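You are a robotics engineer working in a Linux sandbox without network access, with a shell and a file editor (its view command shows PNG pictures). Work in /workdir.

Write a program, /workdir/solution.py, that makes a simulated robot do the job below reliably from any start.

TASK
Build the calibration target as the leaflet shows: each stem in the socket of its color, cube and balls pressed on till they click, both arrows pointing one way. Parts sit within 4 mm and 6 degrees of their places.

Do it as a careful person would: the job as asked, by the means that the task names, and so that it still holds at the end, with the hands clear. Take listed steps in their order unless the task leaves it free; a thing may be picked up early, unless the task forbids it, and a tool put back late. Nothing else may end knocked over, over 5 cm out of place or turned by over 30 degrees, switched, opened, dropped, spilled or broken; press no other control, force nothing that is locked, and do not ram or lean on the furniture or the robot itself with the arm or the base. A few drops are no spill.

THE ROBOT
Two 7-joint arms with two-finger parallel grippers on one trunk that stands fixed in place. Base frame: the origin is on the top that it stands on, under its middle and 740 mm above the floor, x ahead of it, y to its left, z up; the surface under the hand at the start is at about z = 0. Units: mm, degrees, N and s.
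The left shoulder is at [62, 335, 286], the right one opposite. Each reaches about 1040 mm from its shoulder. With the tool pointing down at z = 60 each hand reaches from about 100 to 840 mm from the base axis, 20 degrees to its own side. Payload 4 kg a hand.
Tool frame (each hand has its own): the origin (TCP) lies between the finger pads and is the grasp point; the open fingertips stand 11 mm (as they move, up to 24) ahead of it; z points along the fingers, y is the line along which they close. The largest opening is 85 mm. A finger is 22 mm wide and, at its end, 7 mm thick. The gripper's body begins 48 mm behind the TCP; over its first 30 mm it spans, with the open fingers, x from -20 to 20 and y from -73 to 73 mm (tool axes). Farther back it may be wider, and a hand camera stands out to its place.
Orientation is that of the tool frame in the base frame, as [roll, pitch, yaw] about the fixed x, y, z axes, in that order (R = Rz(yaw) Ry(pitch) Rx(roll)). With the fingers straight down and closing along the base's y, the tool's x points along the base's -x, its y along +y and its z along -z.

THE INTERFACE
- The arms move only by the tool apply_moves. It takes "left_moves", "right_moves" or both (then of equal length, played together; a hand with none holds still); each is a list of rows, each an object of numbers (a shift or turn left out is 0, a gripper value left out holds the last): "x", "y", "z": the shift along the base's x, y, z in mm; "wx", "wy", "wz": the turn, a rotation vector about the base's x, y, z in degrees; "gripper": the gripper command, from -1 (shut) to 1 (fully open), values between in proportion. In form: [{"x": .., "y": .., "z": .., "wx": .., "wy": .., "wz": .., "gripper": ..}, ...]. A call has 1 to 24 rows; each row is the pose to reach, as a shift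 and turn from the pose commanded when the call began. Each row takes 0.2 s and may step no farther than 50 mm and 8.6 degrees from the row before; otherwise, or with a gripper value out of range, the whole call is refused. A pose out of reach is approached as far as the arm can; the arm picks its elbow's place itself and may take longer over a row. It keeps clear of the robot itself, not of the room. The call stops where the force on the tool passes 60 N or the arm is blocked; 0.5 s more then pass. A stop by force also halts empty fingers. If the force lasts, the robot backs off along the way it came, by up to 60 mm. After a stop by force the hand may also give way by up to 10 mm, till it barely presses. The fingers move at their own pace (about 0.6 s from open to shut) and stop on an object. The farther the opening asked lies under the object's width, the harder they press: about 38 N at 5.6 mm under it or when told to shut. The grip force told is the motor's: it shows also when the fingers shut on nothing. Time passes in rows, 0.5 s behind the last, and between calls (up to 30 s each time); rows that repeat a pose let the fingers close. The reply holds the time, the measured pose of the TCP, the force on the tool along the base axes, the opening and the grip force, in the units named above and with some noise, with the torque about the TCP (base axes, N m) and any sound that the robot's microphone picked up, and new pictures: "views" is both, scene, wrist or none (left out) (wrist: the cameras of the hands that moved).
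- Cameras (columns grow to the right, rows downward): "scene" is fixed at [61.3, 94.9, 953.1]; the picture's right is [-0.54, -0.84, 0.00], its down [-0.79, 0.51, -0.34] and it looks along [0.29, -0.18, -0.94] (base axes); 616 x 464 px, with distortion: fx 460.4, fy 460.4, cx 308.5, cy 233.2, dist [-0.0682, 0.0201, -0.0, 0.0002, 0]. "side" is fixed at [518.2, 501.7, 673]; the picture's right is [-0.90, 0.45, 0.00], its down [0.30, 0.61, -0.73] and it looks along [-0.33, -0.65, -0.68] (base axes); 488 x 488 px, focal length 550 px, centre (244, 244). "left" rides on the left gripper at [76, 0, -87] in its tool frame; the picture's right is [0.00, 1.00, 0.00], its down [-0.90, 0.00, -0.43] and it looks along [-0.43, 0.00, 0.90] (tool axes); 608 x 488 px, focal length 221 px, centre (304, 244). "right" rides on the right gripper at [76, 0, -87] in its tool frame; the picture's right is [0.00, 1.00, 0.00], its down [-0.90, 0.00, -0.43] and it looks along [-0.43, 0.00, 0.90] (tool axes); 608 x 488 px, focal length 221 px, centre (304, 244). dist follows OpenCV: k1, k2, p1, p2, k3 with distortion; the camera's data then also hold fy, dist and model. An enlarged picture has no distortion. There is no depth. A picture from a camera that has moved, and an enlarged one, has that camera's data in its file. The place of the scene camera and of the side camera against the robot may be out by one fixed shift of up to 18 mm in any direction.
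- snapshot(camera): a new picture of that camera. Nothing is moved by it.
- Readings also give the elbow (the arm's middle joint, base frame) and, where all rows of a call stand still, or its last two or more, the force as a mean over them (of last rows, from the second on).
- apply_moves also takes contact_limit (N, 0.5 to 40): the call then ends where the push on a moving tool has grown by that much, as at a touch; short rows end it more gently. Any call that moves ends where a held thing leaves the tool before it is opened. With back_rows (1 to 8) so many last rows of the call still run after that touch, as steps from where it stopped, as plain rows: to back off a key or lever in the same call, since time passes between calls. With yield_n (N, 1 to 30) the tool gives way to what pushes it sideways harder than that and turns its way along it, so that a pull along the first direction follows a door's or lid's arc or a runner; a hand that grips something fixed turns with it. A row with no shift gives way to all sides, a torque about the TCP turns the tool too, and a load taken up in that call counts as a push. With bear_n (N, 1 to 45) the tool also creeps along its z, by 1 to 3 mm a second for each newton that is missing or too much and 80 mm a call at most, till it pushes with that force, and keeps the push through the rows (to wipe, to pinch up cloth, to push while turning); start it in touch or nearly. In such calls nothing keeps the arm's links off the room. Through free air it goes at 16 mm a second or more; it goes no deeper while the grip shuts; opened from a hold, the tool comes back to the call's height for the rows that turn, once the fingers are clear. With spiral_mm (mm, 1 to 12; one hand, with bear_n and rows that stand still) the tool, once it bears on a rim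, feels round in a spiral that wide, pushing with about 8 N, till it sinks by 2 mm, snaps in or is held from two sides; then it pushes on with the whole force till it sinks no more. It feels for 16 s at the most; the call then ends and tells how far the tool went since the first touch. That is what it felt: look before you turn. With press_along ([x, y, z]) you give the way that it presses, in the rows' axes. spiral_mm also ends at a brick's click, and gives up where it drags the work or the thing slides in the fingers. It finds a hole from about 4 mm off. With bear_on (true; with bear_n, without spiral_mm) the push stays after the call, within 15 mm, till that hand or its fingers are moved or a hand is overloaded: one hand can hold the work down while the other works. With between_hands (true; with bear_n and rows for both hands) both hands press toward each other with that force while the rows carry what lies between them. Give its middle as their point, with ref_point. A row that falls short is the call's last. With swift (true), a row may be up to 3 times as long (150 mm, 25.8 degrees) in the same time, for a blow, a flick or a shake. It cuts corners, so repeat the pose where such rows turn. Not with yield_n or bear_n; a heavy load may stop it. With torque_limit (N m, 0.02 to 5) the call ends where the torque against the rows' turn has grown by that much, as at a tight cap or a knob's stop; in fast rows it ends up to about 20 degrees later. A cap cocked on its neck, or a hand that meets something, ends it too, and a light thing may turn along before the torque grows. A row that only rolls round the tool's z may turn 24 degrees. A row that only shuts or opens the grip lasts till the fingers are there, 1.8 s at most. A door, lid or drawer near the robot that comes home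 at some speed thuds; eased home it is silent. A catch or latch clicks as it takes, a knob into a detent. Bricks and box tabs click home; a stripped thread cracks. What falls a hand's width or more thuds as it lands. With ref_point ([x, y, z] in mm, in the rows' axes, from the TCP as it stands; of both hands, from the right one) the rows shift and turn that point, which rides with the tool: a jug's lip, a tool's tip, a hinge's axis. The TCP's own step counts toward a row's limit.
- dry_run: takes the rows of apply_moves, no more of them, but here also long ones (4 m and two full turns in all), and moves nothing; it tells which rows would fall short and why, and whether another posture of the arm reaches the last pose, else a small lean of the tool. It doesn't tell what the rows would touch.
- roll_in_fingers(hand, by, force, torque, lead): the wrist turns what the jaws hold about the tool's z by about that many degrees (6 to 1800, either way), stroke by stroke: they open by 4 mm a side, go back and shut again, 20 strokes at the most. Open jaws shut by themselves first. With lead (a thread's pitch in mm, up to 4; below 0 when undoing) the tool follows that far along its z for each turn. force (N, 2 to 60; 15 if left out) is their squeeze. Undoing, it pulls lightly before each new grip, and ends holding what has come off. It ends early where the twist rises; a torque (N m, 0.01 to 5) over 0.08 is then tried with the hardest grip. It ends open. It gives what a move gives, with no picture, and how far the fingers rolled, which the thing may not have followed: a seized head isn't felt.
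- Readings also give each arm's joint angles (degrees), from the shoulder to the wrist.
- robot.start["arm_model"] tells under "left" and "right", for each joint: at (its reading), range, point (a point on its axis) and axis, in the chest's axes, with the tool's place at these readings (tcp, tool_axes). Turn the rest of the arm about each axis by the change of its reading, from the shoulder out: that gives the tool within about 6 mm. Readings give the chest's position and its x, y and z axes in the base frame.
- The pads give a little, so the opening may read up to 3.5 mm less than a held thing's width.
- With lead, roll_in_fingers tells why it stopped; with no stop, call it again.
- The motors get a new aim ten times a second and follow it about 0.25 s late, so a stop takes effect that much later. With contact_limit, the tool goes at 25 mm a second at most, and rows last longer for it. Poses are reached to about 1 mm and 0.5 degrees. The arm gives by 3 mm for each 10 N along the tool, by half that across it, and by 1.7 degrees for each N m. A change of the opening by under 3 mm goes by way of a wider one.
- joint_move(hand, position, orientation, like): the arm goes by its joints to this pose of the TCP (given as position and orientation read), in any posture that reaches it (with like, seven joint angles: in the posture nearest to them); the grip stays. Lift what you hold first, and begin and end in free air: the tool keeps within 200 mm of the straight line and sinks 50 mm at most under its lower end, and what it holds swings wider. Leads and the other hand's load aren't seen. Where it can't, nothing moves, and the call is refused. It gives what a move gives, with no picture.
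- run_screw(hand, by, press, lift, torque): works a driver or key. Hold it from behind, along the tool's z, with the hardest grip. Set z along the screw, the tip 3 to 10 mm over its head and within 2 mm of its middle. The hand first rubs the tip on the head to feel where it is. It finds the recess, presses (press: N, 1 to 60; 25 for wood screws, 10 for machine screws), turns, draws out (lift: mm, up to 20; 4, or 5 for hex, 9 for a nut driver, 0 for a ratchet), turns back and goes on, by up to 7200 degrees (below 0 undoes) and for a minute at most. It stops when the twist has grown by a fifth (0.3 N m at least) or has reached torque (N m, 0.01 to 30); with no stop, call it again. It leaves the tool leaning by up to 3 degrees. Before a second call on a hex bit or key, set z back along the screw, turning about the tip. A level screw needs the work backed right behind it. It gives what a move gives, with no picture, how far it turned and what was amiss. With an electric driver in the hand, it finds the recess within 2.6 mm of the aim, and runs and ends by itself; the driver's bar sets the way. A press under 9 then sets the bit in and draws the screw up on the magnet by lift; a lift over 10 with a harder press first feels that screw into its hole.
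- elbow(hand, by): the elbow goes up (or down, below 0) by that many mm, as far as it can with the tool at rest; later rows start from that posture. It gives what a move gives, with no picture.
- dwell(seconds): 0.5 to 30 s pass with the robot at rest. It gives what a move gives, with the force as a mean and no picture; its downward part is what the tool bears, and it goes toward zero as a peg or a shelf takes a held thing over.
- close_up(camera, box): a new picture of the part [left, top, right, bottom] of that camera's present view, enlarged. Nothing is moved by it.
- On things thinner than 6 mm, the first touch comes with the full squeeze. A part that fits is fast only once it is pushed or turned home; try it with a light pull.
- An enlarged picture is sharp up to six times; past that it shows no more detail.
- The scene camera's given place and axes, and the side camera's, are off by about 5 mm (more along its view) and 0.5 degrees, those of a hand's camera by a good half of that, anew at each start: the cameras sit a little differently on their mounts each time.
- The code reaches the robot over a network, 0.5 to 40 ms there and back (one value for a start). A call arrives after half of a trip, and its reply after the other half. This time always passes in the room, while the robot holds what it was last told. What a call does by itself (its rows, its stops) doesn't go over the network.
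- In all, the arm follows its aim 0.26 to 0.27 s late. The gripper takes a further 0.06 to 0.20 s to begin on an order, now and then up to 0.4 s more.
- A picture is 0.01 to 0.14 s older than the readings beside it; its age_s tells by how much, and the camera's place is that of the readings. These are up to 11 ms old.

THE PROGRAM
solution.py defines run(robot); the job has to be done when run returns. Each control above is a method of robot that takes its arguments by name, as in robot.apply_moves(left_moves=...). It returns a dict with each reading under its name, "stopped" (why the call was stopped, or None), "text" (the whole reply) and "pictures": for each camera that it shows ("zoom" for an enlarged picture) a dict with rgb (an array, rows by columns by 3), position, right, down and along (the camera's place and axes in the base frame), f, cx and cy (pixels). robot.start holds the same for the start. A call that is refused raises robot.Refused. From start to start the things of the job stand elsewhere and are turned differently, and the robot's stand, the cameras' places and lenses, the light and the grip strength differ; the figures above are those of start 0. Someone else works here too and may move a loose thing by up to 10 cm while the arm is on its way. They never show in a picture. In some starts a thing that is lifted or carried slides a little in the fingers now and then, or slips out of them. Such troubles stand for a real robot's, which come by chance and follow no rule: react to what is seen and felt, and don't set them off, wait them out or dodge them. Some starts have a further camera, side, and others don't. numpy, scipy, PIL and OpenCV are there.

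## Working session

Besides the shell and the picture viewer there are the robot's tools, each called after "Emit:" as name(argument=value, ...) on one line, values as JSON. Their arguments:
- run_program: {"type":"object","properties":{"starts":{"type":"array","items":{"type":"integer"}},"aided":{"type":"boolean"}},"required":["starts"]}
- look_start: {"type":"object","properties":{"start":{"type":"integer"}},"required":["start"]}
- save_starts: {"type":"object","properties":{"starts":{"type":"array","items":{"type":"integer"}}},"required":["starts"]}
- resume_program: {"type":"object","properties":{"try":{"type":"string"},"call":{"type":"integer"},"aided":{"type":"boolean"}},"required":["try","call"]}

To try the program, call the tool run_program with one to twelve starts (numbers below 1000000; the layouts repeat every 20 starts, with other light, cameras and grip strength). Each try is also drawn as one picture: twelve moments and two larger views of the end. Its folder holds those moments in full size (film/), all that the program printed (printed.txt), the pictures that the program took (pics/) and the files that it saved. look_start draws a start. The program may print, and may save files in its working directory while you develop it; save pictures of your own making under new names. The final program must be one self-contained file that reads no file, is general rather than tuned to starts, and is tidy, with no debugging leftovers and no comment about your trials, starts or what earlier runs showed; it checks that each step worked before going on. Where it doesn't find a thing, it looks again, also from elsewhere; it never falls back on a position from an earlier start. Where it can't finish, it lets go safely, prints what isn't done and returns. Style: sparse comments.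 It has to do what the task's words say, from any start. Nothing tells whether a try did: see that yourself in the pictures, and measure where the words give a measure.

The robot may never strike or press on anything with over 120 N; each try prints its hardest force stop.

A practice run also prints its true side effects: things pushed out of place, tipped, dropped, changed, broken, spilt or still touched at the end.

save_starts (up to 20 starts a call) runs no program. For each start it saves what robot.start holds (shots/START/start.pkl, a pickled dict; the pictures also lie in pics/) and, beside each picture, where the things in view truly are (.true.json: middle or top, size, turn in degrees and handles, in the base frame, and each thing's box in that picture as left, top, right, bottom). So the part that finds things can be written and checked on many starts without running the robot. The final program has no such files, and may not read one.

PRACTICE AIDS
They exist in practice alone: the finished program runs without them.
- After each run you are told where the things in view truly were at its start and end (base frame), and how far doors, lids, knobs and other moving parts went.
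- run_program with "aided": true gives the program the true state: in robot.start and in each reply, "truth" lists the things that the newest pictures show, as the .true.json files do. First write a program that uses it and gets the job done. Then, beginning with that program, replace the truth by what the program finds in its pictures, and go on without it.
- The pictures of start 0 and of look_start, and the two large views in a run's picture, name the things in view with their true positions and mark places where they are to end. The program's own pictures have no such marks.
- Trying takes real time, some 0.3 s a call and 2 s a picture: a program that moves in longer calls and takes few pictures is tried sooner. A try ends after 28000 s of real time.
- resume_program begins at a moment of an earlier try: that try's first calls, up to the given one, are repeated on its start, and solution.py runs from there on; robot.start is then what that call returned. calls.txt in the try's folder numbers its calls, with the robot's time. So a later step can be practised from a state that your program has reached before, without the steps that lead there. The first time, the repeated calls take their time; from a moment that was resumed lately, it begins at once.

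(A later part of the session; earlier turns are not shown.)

```bash
cd /workdir; sed -n 1,380p dev/src/40_job.py
```

```text
# ---------------------------------------------------------------- the job

VANTAGES = [(390, 170, 0), (300, 70, -20), (420, 330, 50), (350, 20, -70), (260, 60, 50), (480, 170, 0)]
FEELERS = [(0, 0), (0, 0), (1.2, 0), (-1.2, 0), (0, 1.2), (0, -1.2)]
SPARE_PLACES = list(product(range(170, 520, 60), range(-360, 361, 60)))
ELBOW_ROOM, FARTHEST_MOVE = 250.0, 150.0
ATTEMPTS = 30


def spun(frame, spins):
    return [frame @ turn(z=spin) for spin in spins]


def alike(arm, grasp, others):
    """Whether any of the other pairs of arm and grasp is about the same."""
    return any(arm is other and gap(grasp, frame)[0] < 25 and gap(grasp, frame)[1] < 20 for other, frame in others)


def same_spot(grasp, other):
    """Whether the fingertips come down on about the same places."""
    return abs(grasp[:3, 1] @ other[:3, 1]) > 0.98 and np.linalg.norm(apply(grasp, 15 * Z) - apply(other, 15 * Z)) < 7


class Job:
    def __init__(self, robot):
        self.robot = robot
        readings = dict(robot.start)
        self.table = table_depth([Overview(View(readings["pictures"][name])) for name in ("scene", "left", "right")])
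        self.arms = [Arm(robot, name, readings, self.over_table) for name in ("left", "right")]
        self.stems = [Stem(colour) for colour in STEM_LENGTH]
        self.parts = [Cube(), *self.stems, *map(Ball, reversed(self.stems))]
        self.spare_places = [point for point in SPARE_PLACES
                             if all(math.dist(point, arm.shoulder[:2]) > ELBOW_ROOM for arm in self.arms)]
        self.base = self.scene_frame = None
        self.clutter = self.body = np.zeros((0, 4))
        self.vantages = cycle(VANTAGES)
        self.mistaken = []
        self.once_bare = None
        self.survey_due, self.fallen = True, False

    # Getting about

    def other(self, arm):
        return self.arms[arm is self.arms[0]]

    def over_table(self, tool):
        """Draws a pose toward the trunk until the hand is clear of any wall at the table's edge."""
        for share in np.arange(1, 0.7, -0.02):
            point = share * tool[:2, 3]
            if look_up(self.table, point) > 105:
                break
        return pose((*point, tool[2, 3]), tool[:3, :3])

    def clear_of_walls(self, points):
        return (look_up(self.table, points[points[:, 0] > 150]) > 0).all()

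    def base_columns(self):
        """The disc, the peg and the sockets."""
        x, y = self.base[:2, 3]
        sockets = [(*apply(self.base, (*at, 0))[:2], SOCKET_RADIUS, SOCKET_TOP) for at in SOCKETS.values()]
        return np.array([(x, y, DISC_RADIUS, DISC_TOP), (x, y, 10, PEG_TOP), *sockets])

    def things(self, but=None):
        columns = [part.columns() for part in self.parts if part is not but and part.pose is not None and not part.arm]
        return np.vstack([np.zeros((0, 4)) if self.base is None else self.base_columns(), *columns])

    def obstacles(self):
        return np.vstack([self.clutter, self.things()])

    def loads(self, arm):
        return [part for part in self.parts if part.arm is arm]

    def extent(self, arm):
        """Points on the hand and on what it holds, in the tool frame."""
        loads = [apply(part.held, part.hull()) for part in self.loads(arm)]
        return np.vstack([hand_points(min(arm.width, FULL_WIDTH)), *loads])

    def safe_height(self, arm, points, start, end):
        columns = self.obstacles()
        return max(tool[2, 3] + headroom(apply(tool, points), columns, 25.0) + 22 for tool in arm.sweep(start, end))

    def detours(self, arm, start, end):
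        """Places to go by, for turning the hand away from the robot's body."""
        leave, enter = ([shift(x=250 - frame[0, 3]) @ frame] * int(frame[0, 3] < 230) for frame in (start, end))
        hub = [self.over_table(hand_pose((400, 120 * arm.side, 0), -30 * arm.side))]
        yield []
        yield from filter(None, (enter, leave, leave and enter and leave + enter, hub, leave + hub + enter))

    def route(self, arm, target, above=0.0, before=(), points=None):
        """Waypoints over everything to above the target, from where the arm can go down to it."""
        start = before[-1] if before else arm.aim
        points = self.extent(arm) if points is None else points
        for detour in self.detours(arm, start, target):
            way = [start]
            for stop in detour + [shift(z=above) @ target]:
                height = self.safe_height(arm, points, way[-1], stop)
                way += [raised(way[-1], height)] * int(height > way[-1][2, 3] + 1) + [raised(stop, height)]
            indoors = all(self.clear_of_walls(apply(stop, points)) for stop in detour + [target])
            apart = not any(self.other(arm).near_park(apply(tool, points))
                            for leg in zip(way[1:], way[2:] or way[1:]) for tool in arm.sweep(*leg))
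            if indoors and apart and arm.can_follow([*before, *way[1:], target]):
                return way[1:]
        return None

    def follow(self, arm, way, width=None):
        for frame in way:
            if max(gap(arm.aim, frame)) > 1.5:
                arm.move(frame, width=width)

    def travel(self, arm, target):
        self.make_room(arm)
        way = self.route(arm, target)
        if way is None:
            raise Trouble(f"the {arm.name} arm finds no way")
        self.follow(arm, way + [target])

    def park(self, arm):
        if not arm.parked:
            with suppress(Trouble):
                self.follow(arm, self.route(arm, arm.park) or [])
        if not arm.parked or arm.wound_up:
            arm.swing_to_park()

    def make_room(self, arm=None):
        """Parks every arm but that one."""
        for other in self.arms * 2:
            if other is not arm and not other.parked:
                self.park(other)

    def lower(self, arm, target):
        """Straight down; near anything the arm goes slowly and stops at a touch."""
        room = headroom(apply(target, self.extent(arm)), self.obstacles()) + 6
        if arm.aim[2, 3] > target[2, 3] + room + 10:
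            arm.move(shift(z=max(room, 0)) @ target, 30.0)
        else:
            self.follow(arm, [raised(target, arm.aim[2, 3])])
        if room > 0:
            arm.move(target, 5.0, contact_limit=7)

    # Finding things

    def survey(self, wanted=None):
        """Looks over the table, from other places each time."""
        self.make_room()
        overviews = [Overview(View(self.robot.snapshot(camera="scene")["pictures"]["scene"], self.scene_frame))]
        x, y, yaw = next(self.vantages)
        for arm in self.arms:
            with suppress(Trouble):
                self.travel(arm, self.over_table(hand_pose((x, y * arm.side, 370), yaw * arm.side)))
                overviews.append(Overview(arm.look()))
                arm.balance = overviews[-1].view.balance
        if self.scene_frame is None:
            self.scene_frame = line_up(*overviews)
        self.place_base(overviews)
        built = np.vstack([self.base_columns()[1:]] + [part.columns() for part in self.parts if part.done])
        for overview in overviews:
            overview.discount(self.base, built)
        self.assign(overviews, wanted)
        self.map_clutter(overviews)
        self.survey_due = False

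    def place_base(self, overviews):
        """Keeps the base's place unless another fits the pictures better."""
        def support(frame):
            return sum(locate([overview.view], self.base_outline, frame, (5, 5, 5, 0, 0, 3), 4.0)[1]
                       for overview in overviews)

        base = find_base(overviews)
        if base is not None and (self.base is None or support(base) > support(self.base) + 0.2):
            self.set_base(base)
        if self.base is None:
            raise Trouble("the base is not seen")

    def assign(self, overviews, wanted):
        """Gives each loose part a place; the wanted one is also sought as if it had fallen."""
        loose = [part for part in self.parts if not part.done and not part.arm]
        former, taken = [part.pose for part in loose], []
        for part, place in zip(loose, former):
            found = [(frame, False) for frame in part.find(overviews)]
            found += [(frame, True) for frame in part.find_fallen(overviews)] if part is wanted else []
            found = [(frame, doubtful) for frame, doubtful in found if look_up(self.table, part.middle(frame)) > 60
                     and all(gap(frame, other)[0] > 20 for other in taken)]
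            part.pose, part.doubtful = min(found, default=(None, False), key=lambda entry: (
                self.unlikeliness(part.middle(entry[0])), place is not None and gap(entry[0], place)[0] > 25))
            taken += [part.pose] if part.pose is not None else []
        if not self.fallen:
            self.once_bare = np.maximum(bare_table(overviews), overviews[0].ground)
            for frame in taken:
                self.once_bare[np.linalg.norm(GRID - frame[:2, 3], axis=-1) < 22] = 1
            self.once_bare = round_mean(self.once_bare, 0, 10)

    def unlikeliness(self, spot):
        """What was there before anything fell is hardly a fallen part."""
        misses = sum(np.hypot(*(spot - other)[:2]) < 25 for other in self.mistaken)
        return misses + 1.5 * (self.fallen and look_up(self.once_bare, spot) < 0.85)

    def map_clutter(self, overviews):
        columns = clutter(overviews, GRID[::6, ::6], 10.0, range(5, TALLEST, 15))
        known = [(part.pose, 42) for part in self.parts if part.pose is not None and not (part.arm or part.doubtful)]
        for frame, radius in known + [(self.base, DISC_RADIUS + 15)]:
            near = np.linalg.norm(columns[:, :2] - frame[:2, 3], axis=1) < radius
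            columns[near, 3] = np.minimum(columns[near, 3], HOLDER_TOP if 3 < frame[2, 3] < 10 else 0)
        # The arms keep clear of the robot's own body by themselves.
        trunk = np.array([(-30, 0)] + [arm.shoulder[:2] for arm in self.arms])
        own = distances(columns, trunk) < 105
        self.body = columns[own & (columns[:, 3] > CUBE_SIDE)] + (0, 0, 8, 0)
        columns[own, 3] = np.minimum(columns[own, 3], CUBE_SIDE)
        self.clutter = columns[columns[:, 3] > 0]

    def give_up_place(self, part, why):
        self.mistaken.append(part.middle(part.pose))
        part.pose = None
        raise Trouble(why)

    def set_base(self, base):
        for part in self.parts:
            if part.done:
                part.pose = base @ inverse(self.base) @ part.pose
        self.base = base

    def base_outline(self, eye):
        return base_outline(eye, [stem.colour for stem in self.stems if not stem.done])

    def calibrate(self, arm):
        """Finds how the hand's camera sits, from three looks at the base."""
        views = []
        bearing = heading(self.base[:3, 3] - arm.shoulder)
        for wind, back, height in ((85, 60, 190), (0, 0, 135), (-85, 30, 150)):
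            self.travel(arm, hand_pose(self.base[:3, 3] + height * Z, bearing + wind * arm.side) @ shift(x=-back))
            if not views:
                self.check_base(arm, 5.0)
            views.append(arm.look(self.base[:3, 3] + 20 * Z, 105))

        def place(values, view):
            return view.frame @ inverse(view.frame @ nudge(values[:6])) @ self.base @ flat(values[6:8], values[8])

        def misses(values):
            return np.ravel([view.project(apply(place(values, view), corners)) - view.project(apply(frame, corners))
                             for view, frame in zip(views, seen)])

        corners = np.c_[list(SOCKETS.values()), [SOCKET_TOP] * 4]
        seen = [search([view], self.base_outline, [self.base], (5, 5, 5, 0, 0, 3), 18, 3)[0] for view in views]
        spread = np.array([5, 5, 5, 0.6, 0.6, 0.6, 10, 10, 5])
        values, support = fit(views, self.base_outline, place, spread, 2.0, solve(misses, 0 * spread, spread, 1e3, 1))
        if support < 0.7:
            raise Trouble("the base is not seen clearly")
        arm.mount = arm.mount @ nudge(values[:6])
        self.set_base(self.base @ flat(values[6:8], values[8]))

    def check_base(self, arm, reach=3.0):
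        """Updates the base from where the hand is; gives whether it has stayed in its place."""
        view, spread = arm.look(), (5, 5, 0, 0, 0, 3)
        base, support = locate([view], self.base_outline, self.base, spread, reach)
        guess = find_base([Overview(view)]) if support < 0.6 else None
        if guess is not None and gap(guess, self.base)[0] < FARTHEST_MOVE:
            base, support = max((base, support), locate([view], self.base_outline, guess, spread, 5.0),
                                key=lambda found: found[1])
        if support > 0.3:
            stayed = max(gap(base, self.base)) < 5
            self.set_base(base)
            return stayed
        self.survey_due = True
        if lean(arm.pose) < 155:  # a leaning hand hides the base
            return True
        raise Trouble("the base is not where it was")

    def inspect(self, arm, part):
        """Finds an upright part again from close by."""
        view, expected = arm.look(), part.pose
        overview = Overview(view)
        overview.discount(self.base, self.base_columns()[1:])
        found = sorted(part.find([overview]), key=lambda frame: gap(frame, expected)[0])
        for guess in sorted(found[:3] + [expected], key=lambda frame: gap(frame, expected)[0] > 25):
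            frame, support = part.resting(view, guess)
            if support > 0.45 and gap(frame, expected)[0] < FARTHEST_MOVE:
                frame, support = part.resting(part.close_up(arm, frame), frame)
            if support > 0.72 and gap(frame, expected)[0] < 25:
                part.pose = frame
                return
            if support > 0.72 and gap(frame, expected)[0] < FARTHEST_MOVE:
                self.give_up_place(part, "it is not where it was")
        part.doubtful = True
        raise Trouble("it is not seen standing where it was expected")

    def examine(self, part):
        """Finds how a part lies, from looks all round it."""
        spot, views, overviews = part.middle(part.pose), [], []
        arms = sorted(self.arms, key=lambda arm: np.linalg.norm(spot - arm.shoulder))
        for arm, wind in product(arms, (-115, 0, 115, 60, -60)):
            away = (spot - arm.shoulder) * (1, 1, 0)
            above = spot + unit(away) * max(0, ELBOW_ROOM - np.linalg.norm(away)) + 120 * Z
            above[0] = max(above[0], 150)
            tool = self.over_table(hand_pose(above, heading(above - arm.shoulder) + wind, 10) @ shift(x=30))
            with suppress(Trouble):
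                self.travel(arm, raised(tool, self.safe_height(arm, hand_points(FULL_WIDTH), tool, tool)))
                if arm.width < FULL_WIDTH - 5:
                    arm.grip(FULL_WIDTH)
                views.append(arm.look(spot, 0.5 * part.height + 35))
                overviews.append(Overview(arm.look()))
            if len(views) == 3:
                break
        frame, support = part.recognise(views, spot, self.base @ part.seat) if views else (None, 0)
        if support < part.least_support:
            self.give_up_place(part, "it is not where it was expected")
        part.pose = frame
        self.map_surroundings(part, overviews)

    def map_surroundings(self, part, overviews):
        """Replaces the rough clutter next to a part by a fine map of where the fingers cannot go."""
        own = part.columns()
        rough = distances(self.clutter, own) < part.radius + 16
        self.clutter = self.clutter[~rough | (self.clutter[:, 3] > own[:, 3].max() + 50)]
        steps = np.arange(-100, 100, 3.0)
        grid = np.stack(np.meshgrid(steps, steps), -1) + part.middle(part.pose)[:2]
        columns = clutter(overviews, grid, 3.0, (6, 13, 20))
        away = distances(columns, own) - part.radius
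        on_table = apply(part.pose, part.hull())[:, 2].min() < 8
        outside = distances(columns, self.base[None, :2, 3]) > DISC_RADIUS + 5
        part.surroundings = columns[(away > 4) & (away < 40) & outside & on_table]

    # Choosing how to hold a part

    def cost(self, arm, tool, part, things, strict):
        """With strict, the hand must be well clear of everything."""
        strain = arm.strain(tool)
        if strain == math.inf:
            return strain
        points = apply(tool, hand_points(part.opening))
        if self.other(arm).near_park(points + 100 * Z):
            return math.inf
        known, vague = intrusion(points, things), intrusion(points, self.clutter)
        clash = max(4 * known[:TIPS].max(), known[TIPS:].max() + 6, 0) + 6 * (known[TIPS:].max() > 0)
        clash += min(np.maximum(intrusion(points[:FINGERS], part.surroundings), 0).sum() / 3, 4)
        if strict and (clash > 0 or vague.max() > 0):
            return math.inf
        nearest = np.max([known, vague, intrusion(points, self.body)], 0)
        return strain + 400 * clash + 15 * (vague > 0).sum() + crowding(nearest)

    def placings(self, arm, part, held, goal, strict=False):
        """The hand's poses with the part in any of the goal's poses and their costs, the best first."""
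        things, tips, costs = self.things(part), hand_points(part.width)[:TIPS], []
        for frame in goal:
            tool = frame @ inverse(held)
            camera_low = max(0.0, -tool[2, 0]) * (frame[2, 3] > DISC_TOP)
            if apply(tool, tips)[:, 2].min() > -1.5:
                costs.append((self.cost(arm, tool, part, things, strict) + abs(arm.twist(arm.aim, tool)) / 5
                              + 400 * camera_low ** 2, tool))
        return sorted((entry for entry in costs if entry[0] < math.inf), key=itemgetter(0))

    def graspings(self, part, frames, loosely, strict):
        """Cost, arm, grasp and frame for taking the part from any of the frames, the best first."""
        things, found = self.things(part), []
        for arm, frame in product(self.arms, frames):
            for grasp in part.grasps(frame, loosely):
                cost = self.cost(arm, grasp, part, things, strict)
                if cost < math.inf:
                    cost += max(abs(arm.twist(arm.aim, grasp)), gap(arm.aim, grasp)[1]) / 3 + 60 * arm.parked
                    cost += gap(frame, part.pose)[0] + 2000 * alike(arm, grasp, part.failed_grasps)
                    cost += 500 * sum(same_spot(grasp, other) for _, other in part.failed_grasps)
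                    found.append((cost, arm, grasp, frame))
        return sorted(found, key=itemgetter(0))

    def options(self, part, frames, goal, strict):
        """Yields arm, grasp, frame and placings for bringing the part to the goal, the cheapest in all first."""
        loosely, known, waiting = lean(goal[0]) > UPRIGHT, {}, []
        for index, (cost, arm, grasp, frame) in enumerate(self.graspings(part, frames, loosely, strict)):
            while waiting and waiting[0][0] <= cost:
                yield heappop(waiting)[2:]
            held = inverse(grasp) @ frame
            key = arm, *np.round(held.ravel() if loosely or len(goal) == 1 else held[:3, 2], 1)
            if key not in known:
                known[key] = self.placings(arm, part, held, goal, strict)
            if known[key]:
                heappush(waiting, (cost + known[key][0][0], index, arm, grasp, frame, known[key]))
        yield from (option[2:] for option in sorted(waiting))

    def free_poses(self, part, frames):
        """Those of the part's poses that are well clear of everything and of where it is, the nearest first."""
        columns = np.vstack([self.clutter, self.things()])
        free = [frame for frame in frames if headroom(apply(shift(z=4) @ frame, part.spine()), columns, 50.0) < 0]
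```

```bash
cd /workdir; sed -n 380,730p dev/src/40_job.py
```

```text
        free = [frame for frame in frames if headroom(apply(shift(z=4) @ frame, part.spine()), columns, 50.0) < 0]
        return sorted(free, key=lambda frame: gap(frame, part.pose)[0])

    def stopovers(self, part, goal):
        """Free places to lay a part, turned so that it can be brought to the goal from there."""
        frames = [part.lying(point, yaw) for point in self.spare_places for yaw in range(0, 360, 45)]
        frames = self.free_poses(part, frames)
        best = {}
        for frame in [option[2] for option in islice(self.options(part, frames, goal, True), 100)] or frames:
            best.setdefault(round(heading(frame[:3, 2])) % 360, frame)
        return [turned for frame in best.values() for turned in spun(frame, range(0, 360, 90))]

    def seats(self, part):
        return spun(self.base @ part.seat, part.spins)

    def goals(self, part):
        """Where a part may go next, and whether the hand must be well clear for that.

        A fallen cube or ball is first stood on the table; if need be, a fallen part is laid elsewhere before that.
        """
        goals = [self.seats(part)]
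        if lean(part.pose) > UPRIGHT:
            if part.stands:
                places = self.free_poses(part, [flat(point) for point in self.spare_places])
                goals = [spun(frame, Part.spins) for frame in places[:6:2]] + goals
            yield from product(goals, [True])
            yield self.stopovers(part, goals[0]), False
        yield goals[0], False

    def plan(self, part):
        """The arm, the grasp, the way to it and where the part then goes."""
        for goal, strict in self.goals(part):
            blocked = []
            for arm, grasp, _, placings in self.options(part, [part.pose], goal, strict) if goal else []:
                if not alike(arm, grasp, blocked + part.failed_grasps * strict):
                    self.make_room(arm)
                    way, held = self.route(arm, grasp, 65.0), inverse(grasp) @ part.pose
                    loaded = np.vstack([hand_points(part.width), apply(held, part.hull())])
                    for _, tool in placings[:6:2] if way else []:
                        if self.route(arm, tool, part.stroke + 30, way + [grasp], loaded):
                            return arm, grasp, way, min(goal, key=lambda frame: gap(frame, tool @ held)[1])
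                    blocked.append((arm, grasp))
        self.give_up_place(part, "it is out of reach")

    # Taking and fitting a part

    def approach(self, part):
        """Brings an open hand round the part, once a look from above it has confirmed the plan."""
        watched = []
        for _ in range(5):
            arm, grasp, way, goal = self.plan(part)
            confirmed = alike(arm, grasp, watched[-1:])
            try:
                if not confirmed:
                    self.follow(arm, way, part.opening)
                    if abs(arm.width - part.opening) > 4:
                        arm.grip(part.opening)
                if confirmed or part.doubtful or len(watched) > 2 and arm is watched[-1][0]:
                    self.lower(arm, grasp)
                    arm.settle(grasp)
                    return arm, goal
                room = headroom(apply(grasp, self.extent(arm)), self.obstacles(), 25.0)
                self.follow(arm, [shift(z=max(65.0, room + 22)) @ grasp])
            except Trouble:
                part.failed_grasps.append((arm, grasp))
                raise
            self.inspect(arm, part)
            watched.append((arm, grasp))
        raise Trouble("no grasp suits it")

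    def fetch(self, part):
        """Grips the part and lifts it; one that lies awkwardly is only moved to a better place."""
        for arm in self.arms:
            if arm.wound_up:
                self.park(arm)
        arm, goal = self.approach(part)
        aside = gap(goal, self.base @ part.seat)[0] > 5
        arm.grip(0)
        least, most = (-7.5, 9) if lean(goal) > UPRIGHT else (-4, 2.5)
        if not least < arm.width - part.width < most:
            part.failed_grasps.append((arm, arm.pose))
            raise Trouble(f"the fingers closed to {arm.width:.0f} mm")
        if aside:
            part.take(arm, part.pose, goal)
            arm.move(shift(z=25) @ arm.aim, 10.0)
            self.put_down(part)
            part.doubtful = lean(goal) > UPRIGHT
            return
        frame, support = locate([part.close_up(arm, part.pose)], part.shown, part.pose, part.give, 1.5,
                                pose(apply(part.pose, part.hold * Z)))
        if support < 0.3:
            part.failed_grasps.append((arm, arm.pose))
            raise Trouble("it does not lie right between the fingers")
        part.take(arm, frame, frame)
        if self.on_seat(part):
            return
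        arm.move(shift(z=25) @ arm.aim, 10.0)
        self.check_hold(part)
        expected = arm.pose @ part.held
        support = self.measure_held(part, part.close_up(arm, shift(z=-8) @ expected))
        if support < 0.3 or gap(expected, arm.pose @ part.held)[0] > 7:
            self.put_down(part)
            raise Trouble("it slid in the fingers")

    def on_seat(self, part):
        frame = part.arm.pose @ part.held
        distance, angle = gap(frame, self.base @ part.seat)
        return distance < 5 and (lean(frame) if len(part.spins) > 1 else angle) < 5

    def bring(self, part):
        """Carries the part over its seat; gives the hand's pose with the part seated."""
        arm = part.arm
        for _ in range(3):
            placings = self.placings(arm, part, part.held, self.seats(part))
            ways = ((self.route(arm, tool, part.stroke + 30), tool) for _, tool in placings)
            way, tool = next((option for option in ways if option[0]), (None, None))
            if way is None:
                self.give_up_hold(part, "its seat is out of reach")
            self.follow(arm, way)
            self.check_hold(part)
            if self.check_base(arm):
                return self.seated_pose(part, self.base @ part.seat, tool)
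        raise Trouble("the base does not stay in one place")

    @staticmethod
    def seated_pose(part, seat, near):
        tool = seat @ inverse(part.held)
        spin = twist_between(tool, near) if len(part.spins) > 1 else 0
        return seat @ turn(z=spin) @ inverse(part.held)

    def measure_held(self, part, view, touched=False):
        """A part may have slid down in the fingers; after a touch its height is known instead."""
        tool = part.arm.pose
        guess = tool @ part.held
        pads = pose(apply(guess, part.hold * Z)) @ turn(z=heading(tool[:3, 1]) - 90)
        spread = (1.0, 0.4, 0.3, 0.3, 0.5, 0.4) if touched else (0.2, 0.4, 0.8, 0.3, 0.5, 0.4)
        slides = np.arange(-6, 6.1, 1.5)[:, None] * X if touched else np.arange(-27, 6.1, 1.5)[:, None] * Z
        guesses = [pads @ pose(slide) @ turn(y=pitch) @ inverse(pads) @ guess
                   for pitch, slide in product(np.arange(-15, 15.1, 1.5), slides)]
        fits = [locate([view], part.outline, frame, spread, 1.5, pads)
                for frame in [guess] + likeliest([view], part.outline, guesses, 0.8, 4)]
        frame, support = max(fits, key=lambda found: found[1] + 0.08 * (found is fits[0]))
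        part.held = inverse(tool) @ frame
        return support

    def align(self, part, tool, touched=False):
        """Sees the part and its seat in one picture."""
        arm, seat = part.arm, self.base @ part.seat
        self.lower(arm, shift(z=part.stroke + (10 if touched else 24)) @ tool)
        top = apply(arm.pose @ part.held, part.height * Z)
        view = arm.look((apply(seat, part.stroke * Z) + top) / 2, max(part.seat_view, 0.4 * part.height))
        self.measure_held(part, view, touched)
        if isinstance(part, Ball):
            stem, here = part.stem, arm.aim
            frame, support = locate([view], stem.shown, self.base @ stem.seat, (1, 1, 0, 0.6, 0.6, 0), 2.5)
            if support > 0.25:
                seat = pose(apply(frame, (stem.height - PIN_LENGTH) * Z))
            elif not touched:
                self.confirm(arm, stem)
                self.travel(arm, here)
        else:
            seat = locate([view], self.base_outline, self.base, (1, 1, 0, 0, 0, 0.3))[0] @ part.seat
        return self.seated_pose(part, seat, tool)

    def press(self, part, tool):
        """Gives whether the part went home. It is pushed hard only once it is well inside."""
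        arm = part.arm
        arm.sounds.clear()
        for force, depth in ((9, part.stroke + 10), (20, 14), (35, 22)):
            touched = arm.push(depth, force)
            left = arm.pose[2, 3] - tool[2, 3]
            if arm.sounds and not arm.popped or not part.clicks and left < 2.5:
                return True
            if not touched or left > part.stroke - 4.5:
                return False
        return left < 1.5

    def mount(self, part):
        arm = part.arm
        part.tries += 1
        if part.tries % 4 == 0:
            self.give_up_hold(part, "it cannot be fitted with this hold")
        if self.on_seat(part) and self.press(part, self.seated_pose(part, self.base @ part.seat, arm.pose)):
            return
        tool = self.align(part, self.bring(part))
        self.check_hold(part)
        for feeler in FEELERS:
            above = pose((*apply(turn(z=heading(tool[:3, 1]) - 90), (*feeler, 0))[:2], part.stroke + 3.5)) @ tool
            arm.move(above, 5.0, contact_limit=7)
            arm.settle(above)
            if self.press(part, tool):
                return
            self.check_hold(part)
            short = arm.pose[2, 3] - tool[2, 3] - part.stroke + 0.5
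            if short > -4:
                part.held = inverse(tool) @ shift(z=-short) @ tool @ part.held
            tool = self.align(part, shift(z=max(short, 0)) @ tool, True)
        self.give_up_hold(part, "it does not go in")

    def check_hold(self, part):
        arm, seat = part.arm, self.base @ part.seat
        if arm.width < 3:
            part.doubtful = math.hypot(*difference(arm.pose @ part.held, seat)[:2]) < 10
            part.arm, part.pose, self.fallen = None, seat if part.doubtful else None, True
            raise Trouble("it slipped out of the fingers")
        if arm.width < part.gripped - 1.5:
            part.held, part.gripped = inverse(arm.pose) @ shift(z=-22) @ arm.pose @ part.held, 0
            self.put_down(part)
            raise Trouble("it slid to the fingertips")

    def release(self, part):
        arm = part.arm
        part.pose = arm.pose @ part.held
        arm.grip(part.opening)
        part.arm = None
        arm.move(shift(z=60) @ arm.pose, 20.0)

    def put_down(self, part):
        """Sets a held part down at its home."""
        arm, tool = part.arm, part.home @ inverse(part.held)
        if np.hypot(*difference(arm.pose, tool)[:2]) > 4:
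            above = shift(z=part.stroke + 4) @ tool
            self.travel(arm, shift(z=25) @ above)
            self.check_hold(part)
            self.lower(arm, above)
            arm.settle(above)
        arm.push(arm.pose[2, 3] - tool[2, 3] + 25, 5)
        self.release(part)
        part.pose = part.home

    def give_up_hold(self, part, why):
        part.failed_grasps.append((part.arm, part.home @ inverse(part.held)))
        self.let_go(part)
        raise Trouble(why)

    def seated(self, arm, part):
        """Whether the part is seen on its seat; in doubt the hand looks from other sides."""
        bearing = heading(self.base[:3, 3] - arm.shoulder)
        for wind in (None, 0, 80, -80):
            with suppress(Trouble):
                if wind is not None:
                    top = apply(self.base @ part.seat, part.height * Z)
                    self.travel(arm, hand_pose((*top[:2], 215), bearing + wind) @ shift(x=-30))
                    self.check_base(arm)
                seat = self.base @ part.seat
                frame, support = locate([part.close_up(arm, seat)], part.shown, seat, part.play, 2.5)
                if support > 0.55 and max(gap(seat, frame)) < 3.5:
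                    return True
        return False

    def confirm(self, arm, part):
        part.done = not arm.popped and self.seated(arm, part)
        part.pose, part.doubtful = self.base @ part.seat, not part.done
        if not part.done:
            raise Trouble(f"the {part.name} is not seen home on its seat")

    def recover(self, part):
        """Frees the hands after a step has failed."""
        for arm in self.arms:
            if not arm.parked:
                arm.grip(0 if self.loads(arm) else part.opening)
                with suppress(Trouble):
                    for load in self.loads(arm):
                        self.check_hold(load)
                with suppress(Trouble):
                    arm.move(raised(arm.aim, self.safe_height(arm, self.extent(arm), arm.aim, arm.aim)), 20.0)

    def let_go(self, part):
        """Frees the hand of a part that cannot be fitted now."""
        with suppress(Trouble):
            self.put_down(part)
        if part.arm:
            with suppress(Trouble):
                part.arm.push(part.arm.pose[2, 3], 5)
                self.release(part)

    def empty_hands(self, but=None):
        for part in self.parts:
            if part.arm and part is not but:
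                self.let_go(part)

    def fit_part(self, part):
        self.empty_hands(part)
        if part.pose is None or self.survey_due:
            self.survey(part)
        if part.pose is None:
            raise Trouble("it is not seen")
        if not part.arm:
            if part.doubtful:
                self.examine(part)
            self.fetch(part)
        if part.arm:
            arm = part.arm
            self.mount(part)
            self.release(part)
            self.confirm(arm, part)
            print(f"{part.name}: in place")
            self.mistaken.clear()
            if not self.missing():
                self.review(arm)

    def review(self, arm):
        """Checks that cube and balls, and so the stems, are still in place."""
        for part in self.parts[::-1]:
            if part.clicks:
                self.confirm(arm, part)

    def missing(self):
        return [part for part in self.parts if not part.done]

    def prepare(self):
        for arm in self.arms:
            arm.swing_to_park()
        waiting = list(self.arms)
        for _ in range(ATTEMPTS):
            try:
                self.survey()
                while waiting:
                    self.calibrate(waiting[-1])
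                    waiting.pop()
                return True
            except (Trouble, self.robot.Refused) as trouble:
                print(trouble)
        return False

    def build(self):
        attempts = Counter()
        while self.missing() and max(attempts.values(), default=0) < ATTEMPTS:
            part = self.missing()[0]
            attempts[part] += 1
            try:
                self.fit_part(part)
            except (Trouble, self.robot.Refused) as trouble:
                print(f"{part.name}: {trouble}")
                self.recover(part)

    def run(self):
        if self.prepare():
            self.build()
        self.empty_hands()
        self.make_room()
        names = ", ".join(part.name for part in self.missing())
        print(f"Not done: {names}" if names else "The target is built.")


def run(robot):
    Job(robot).run()
```

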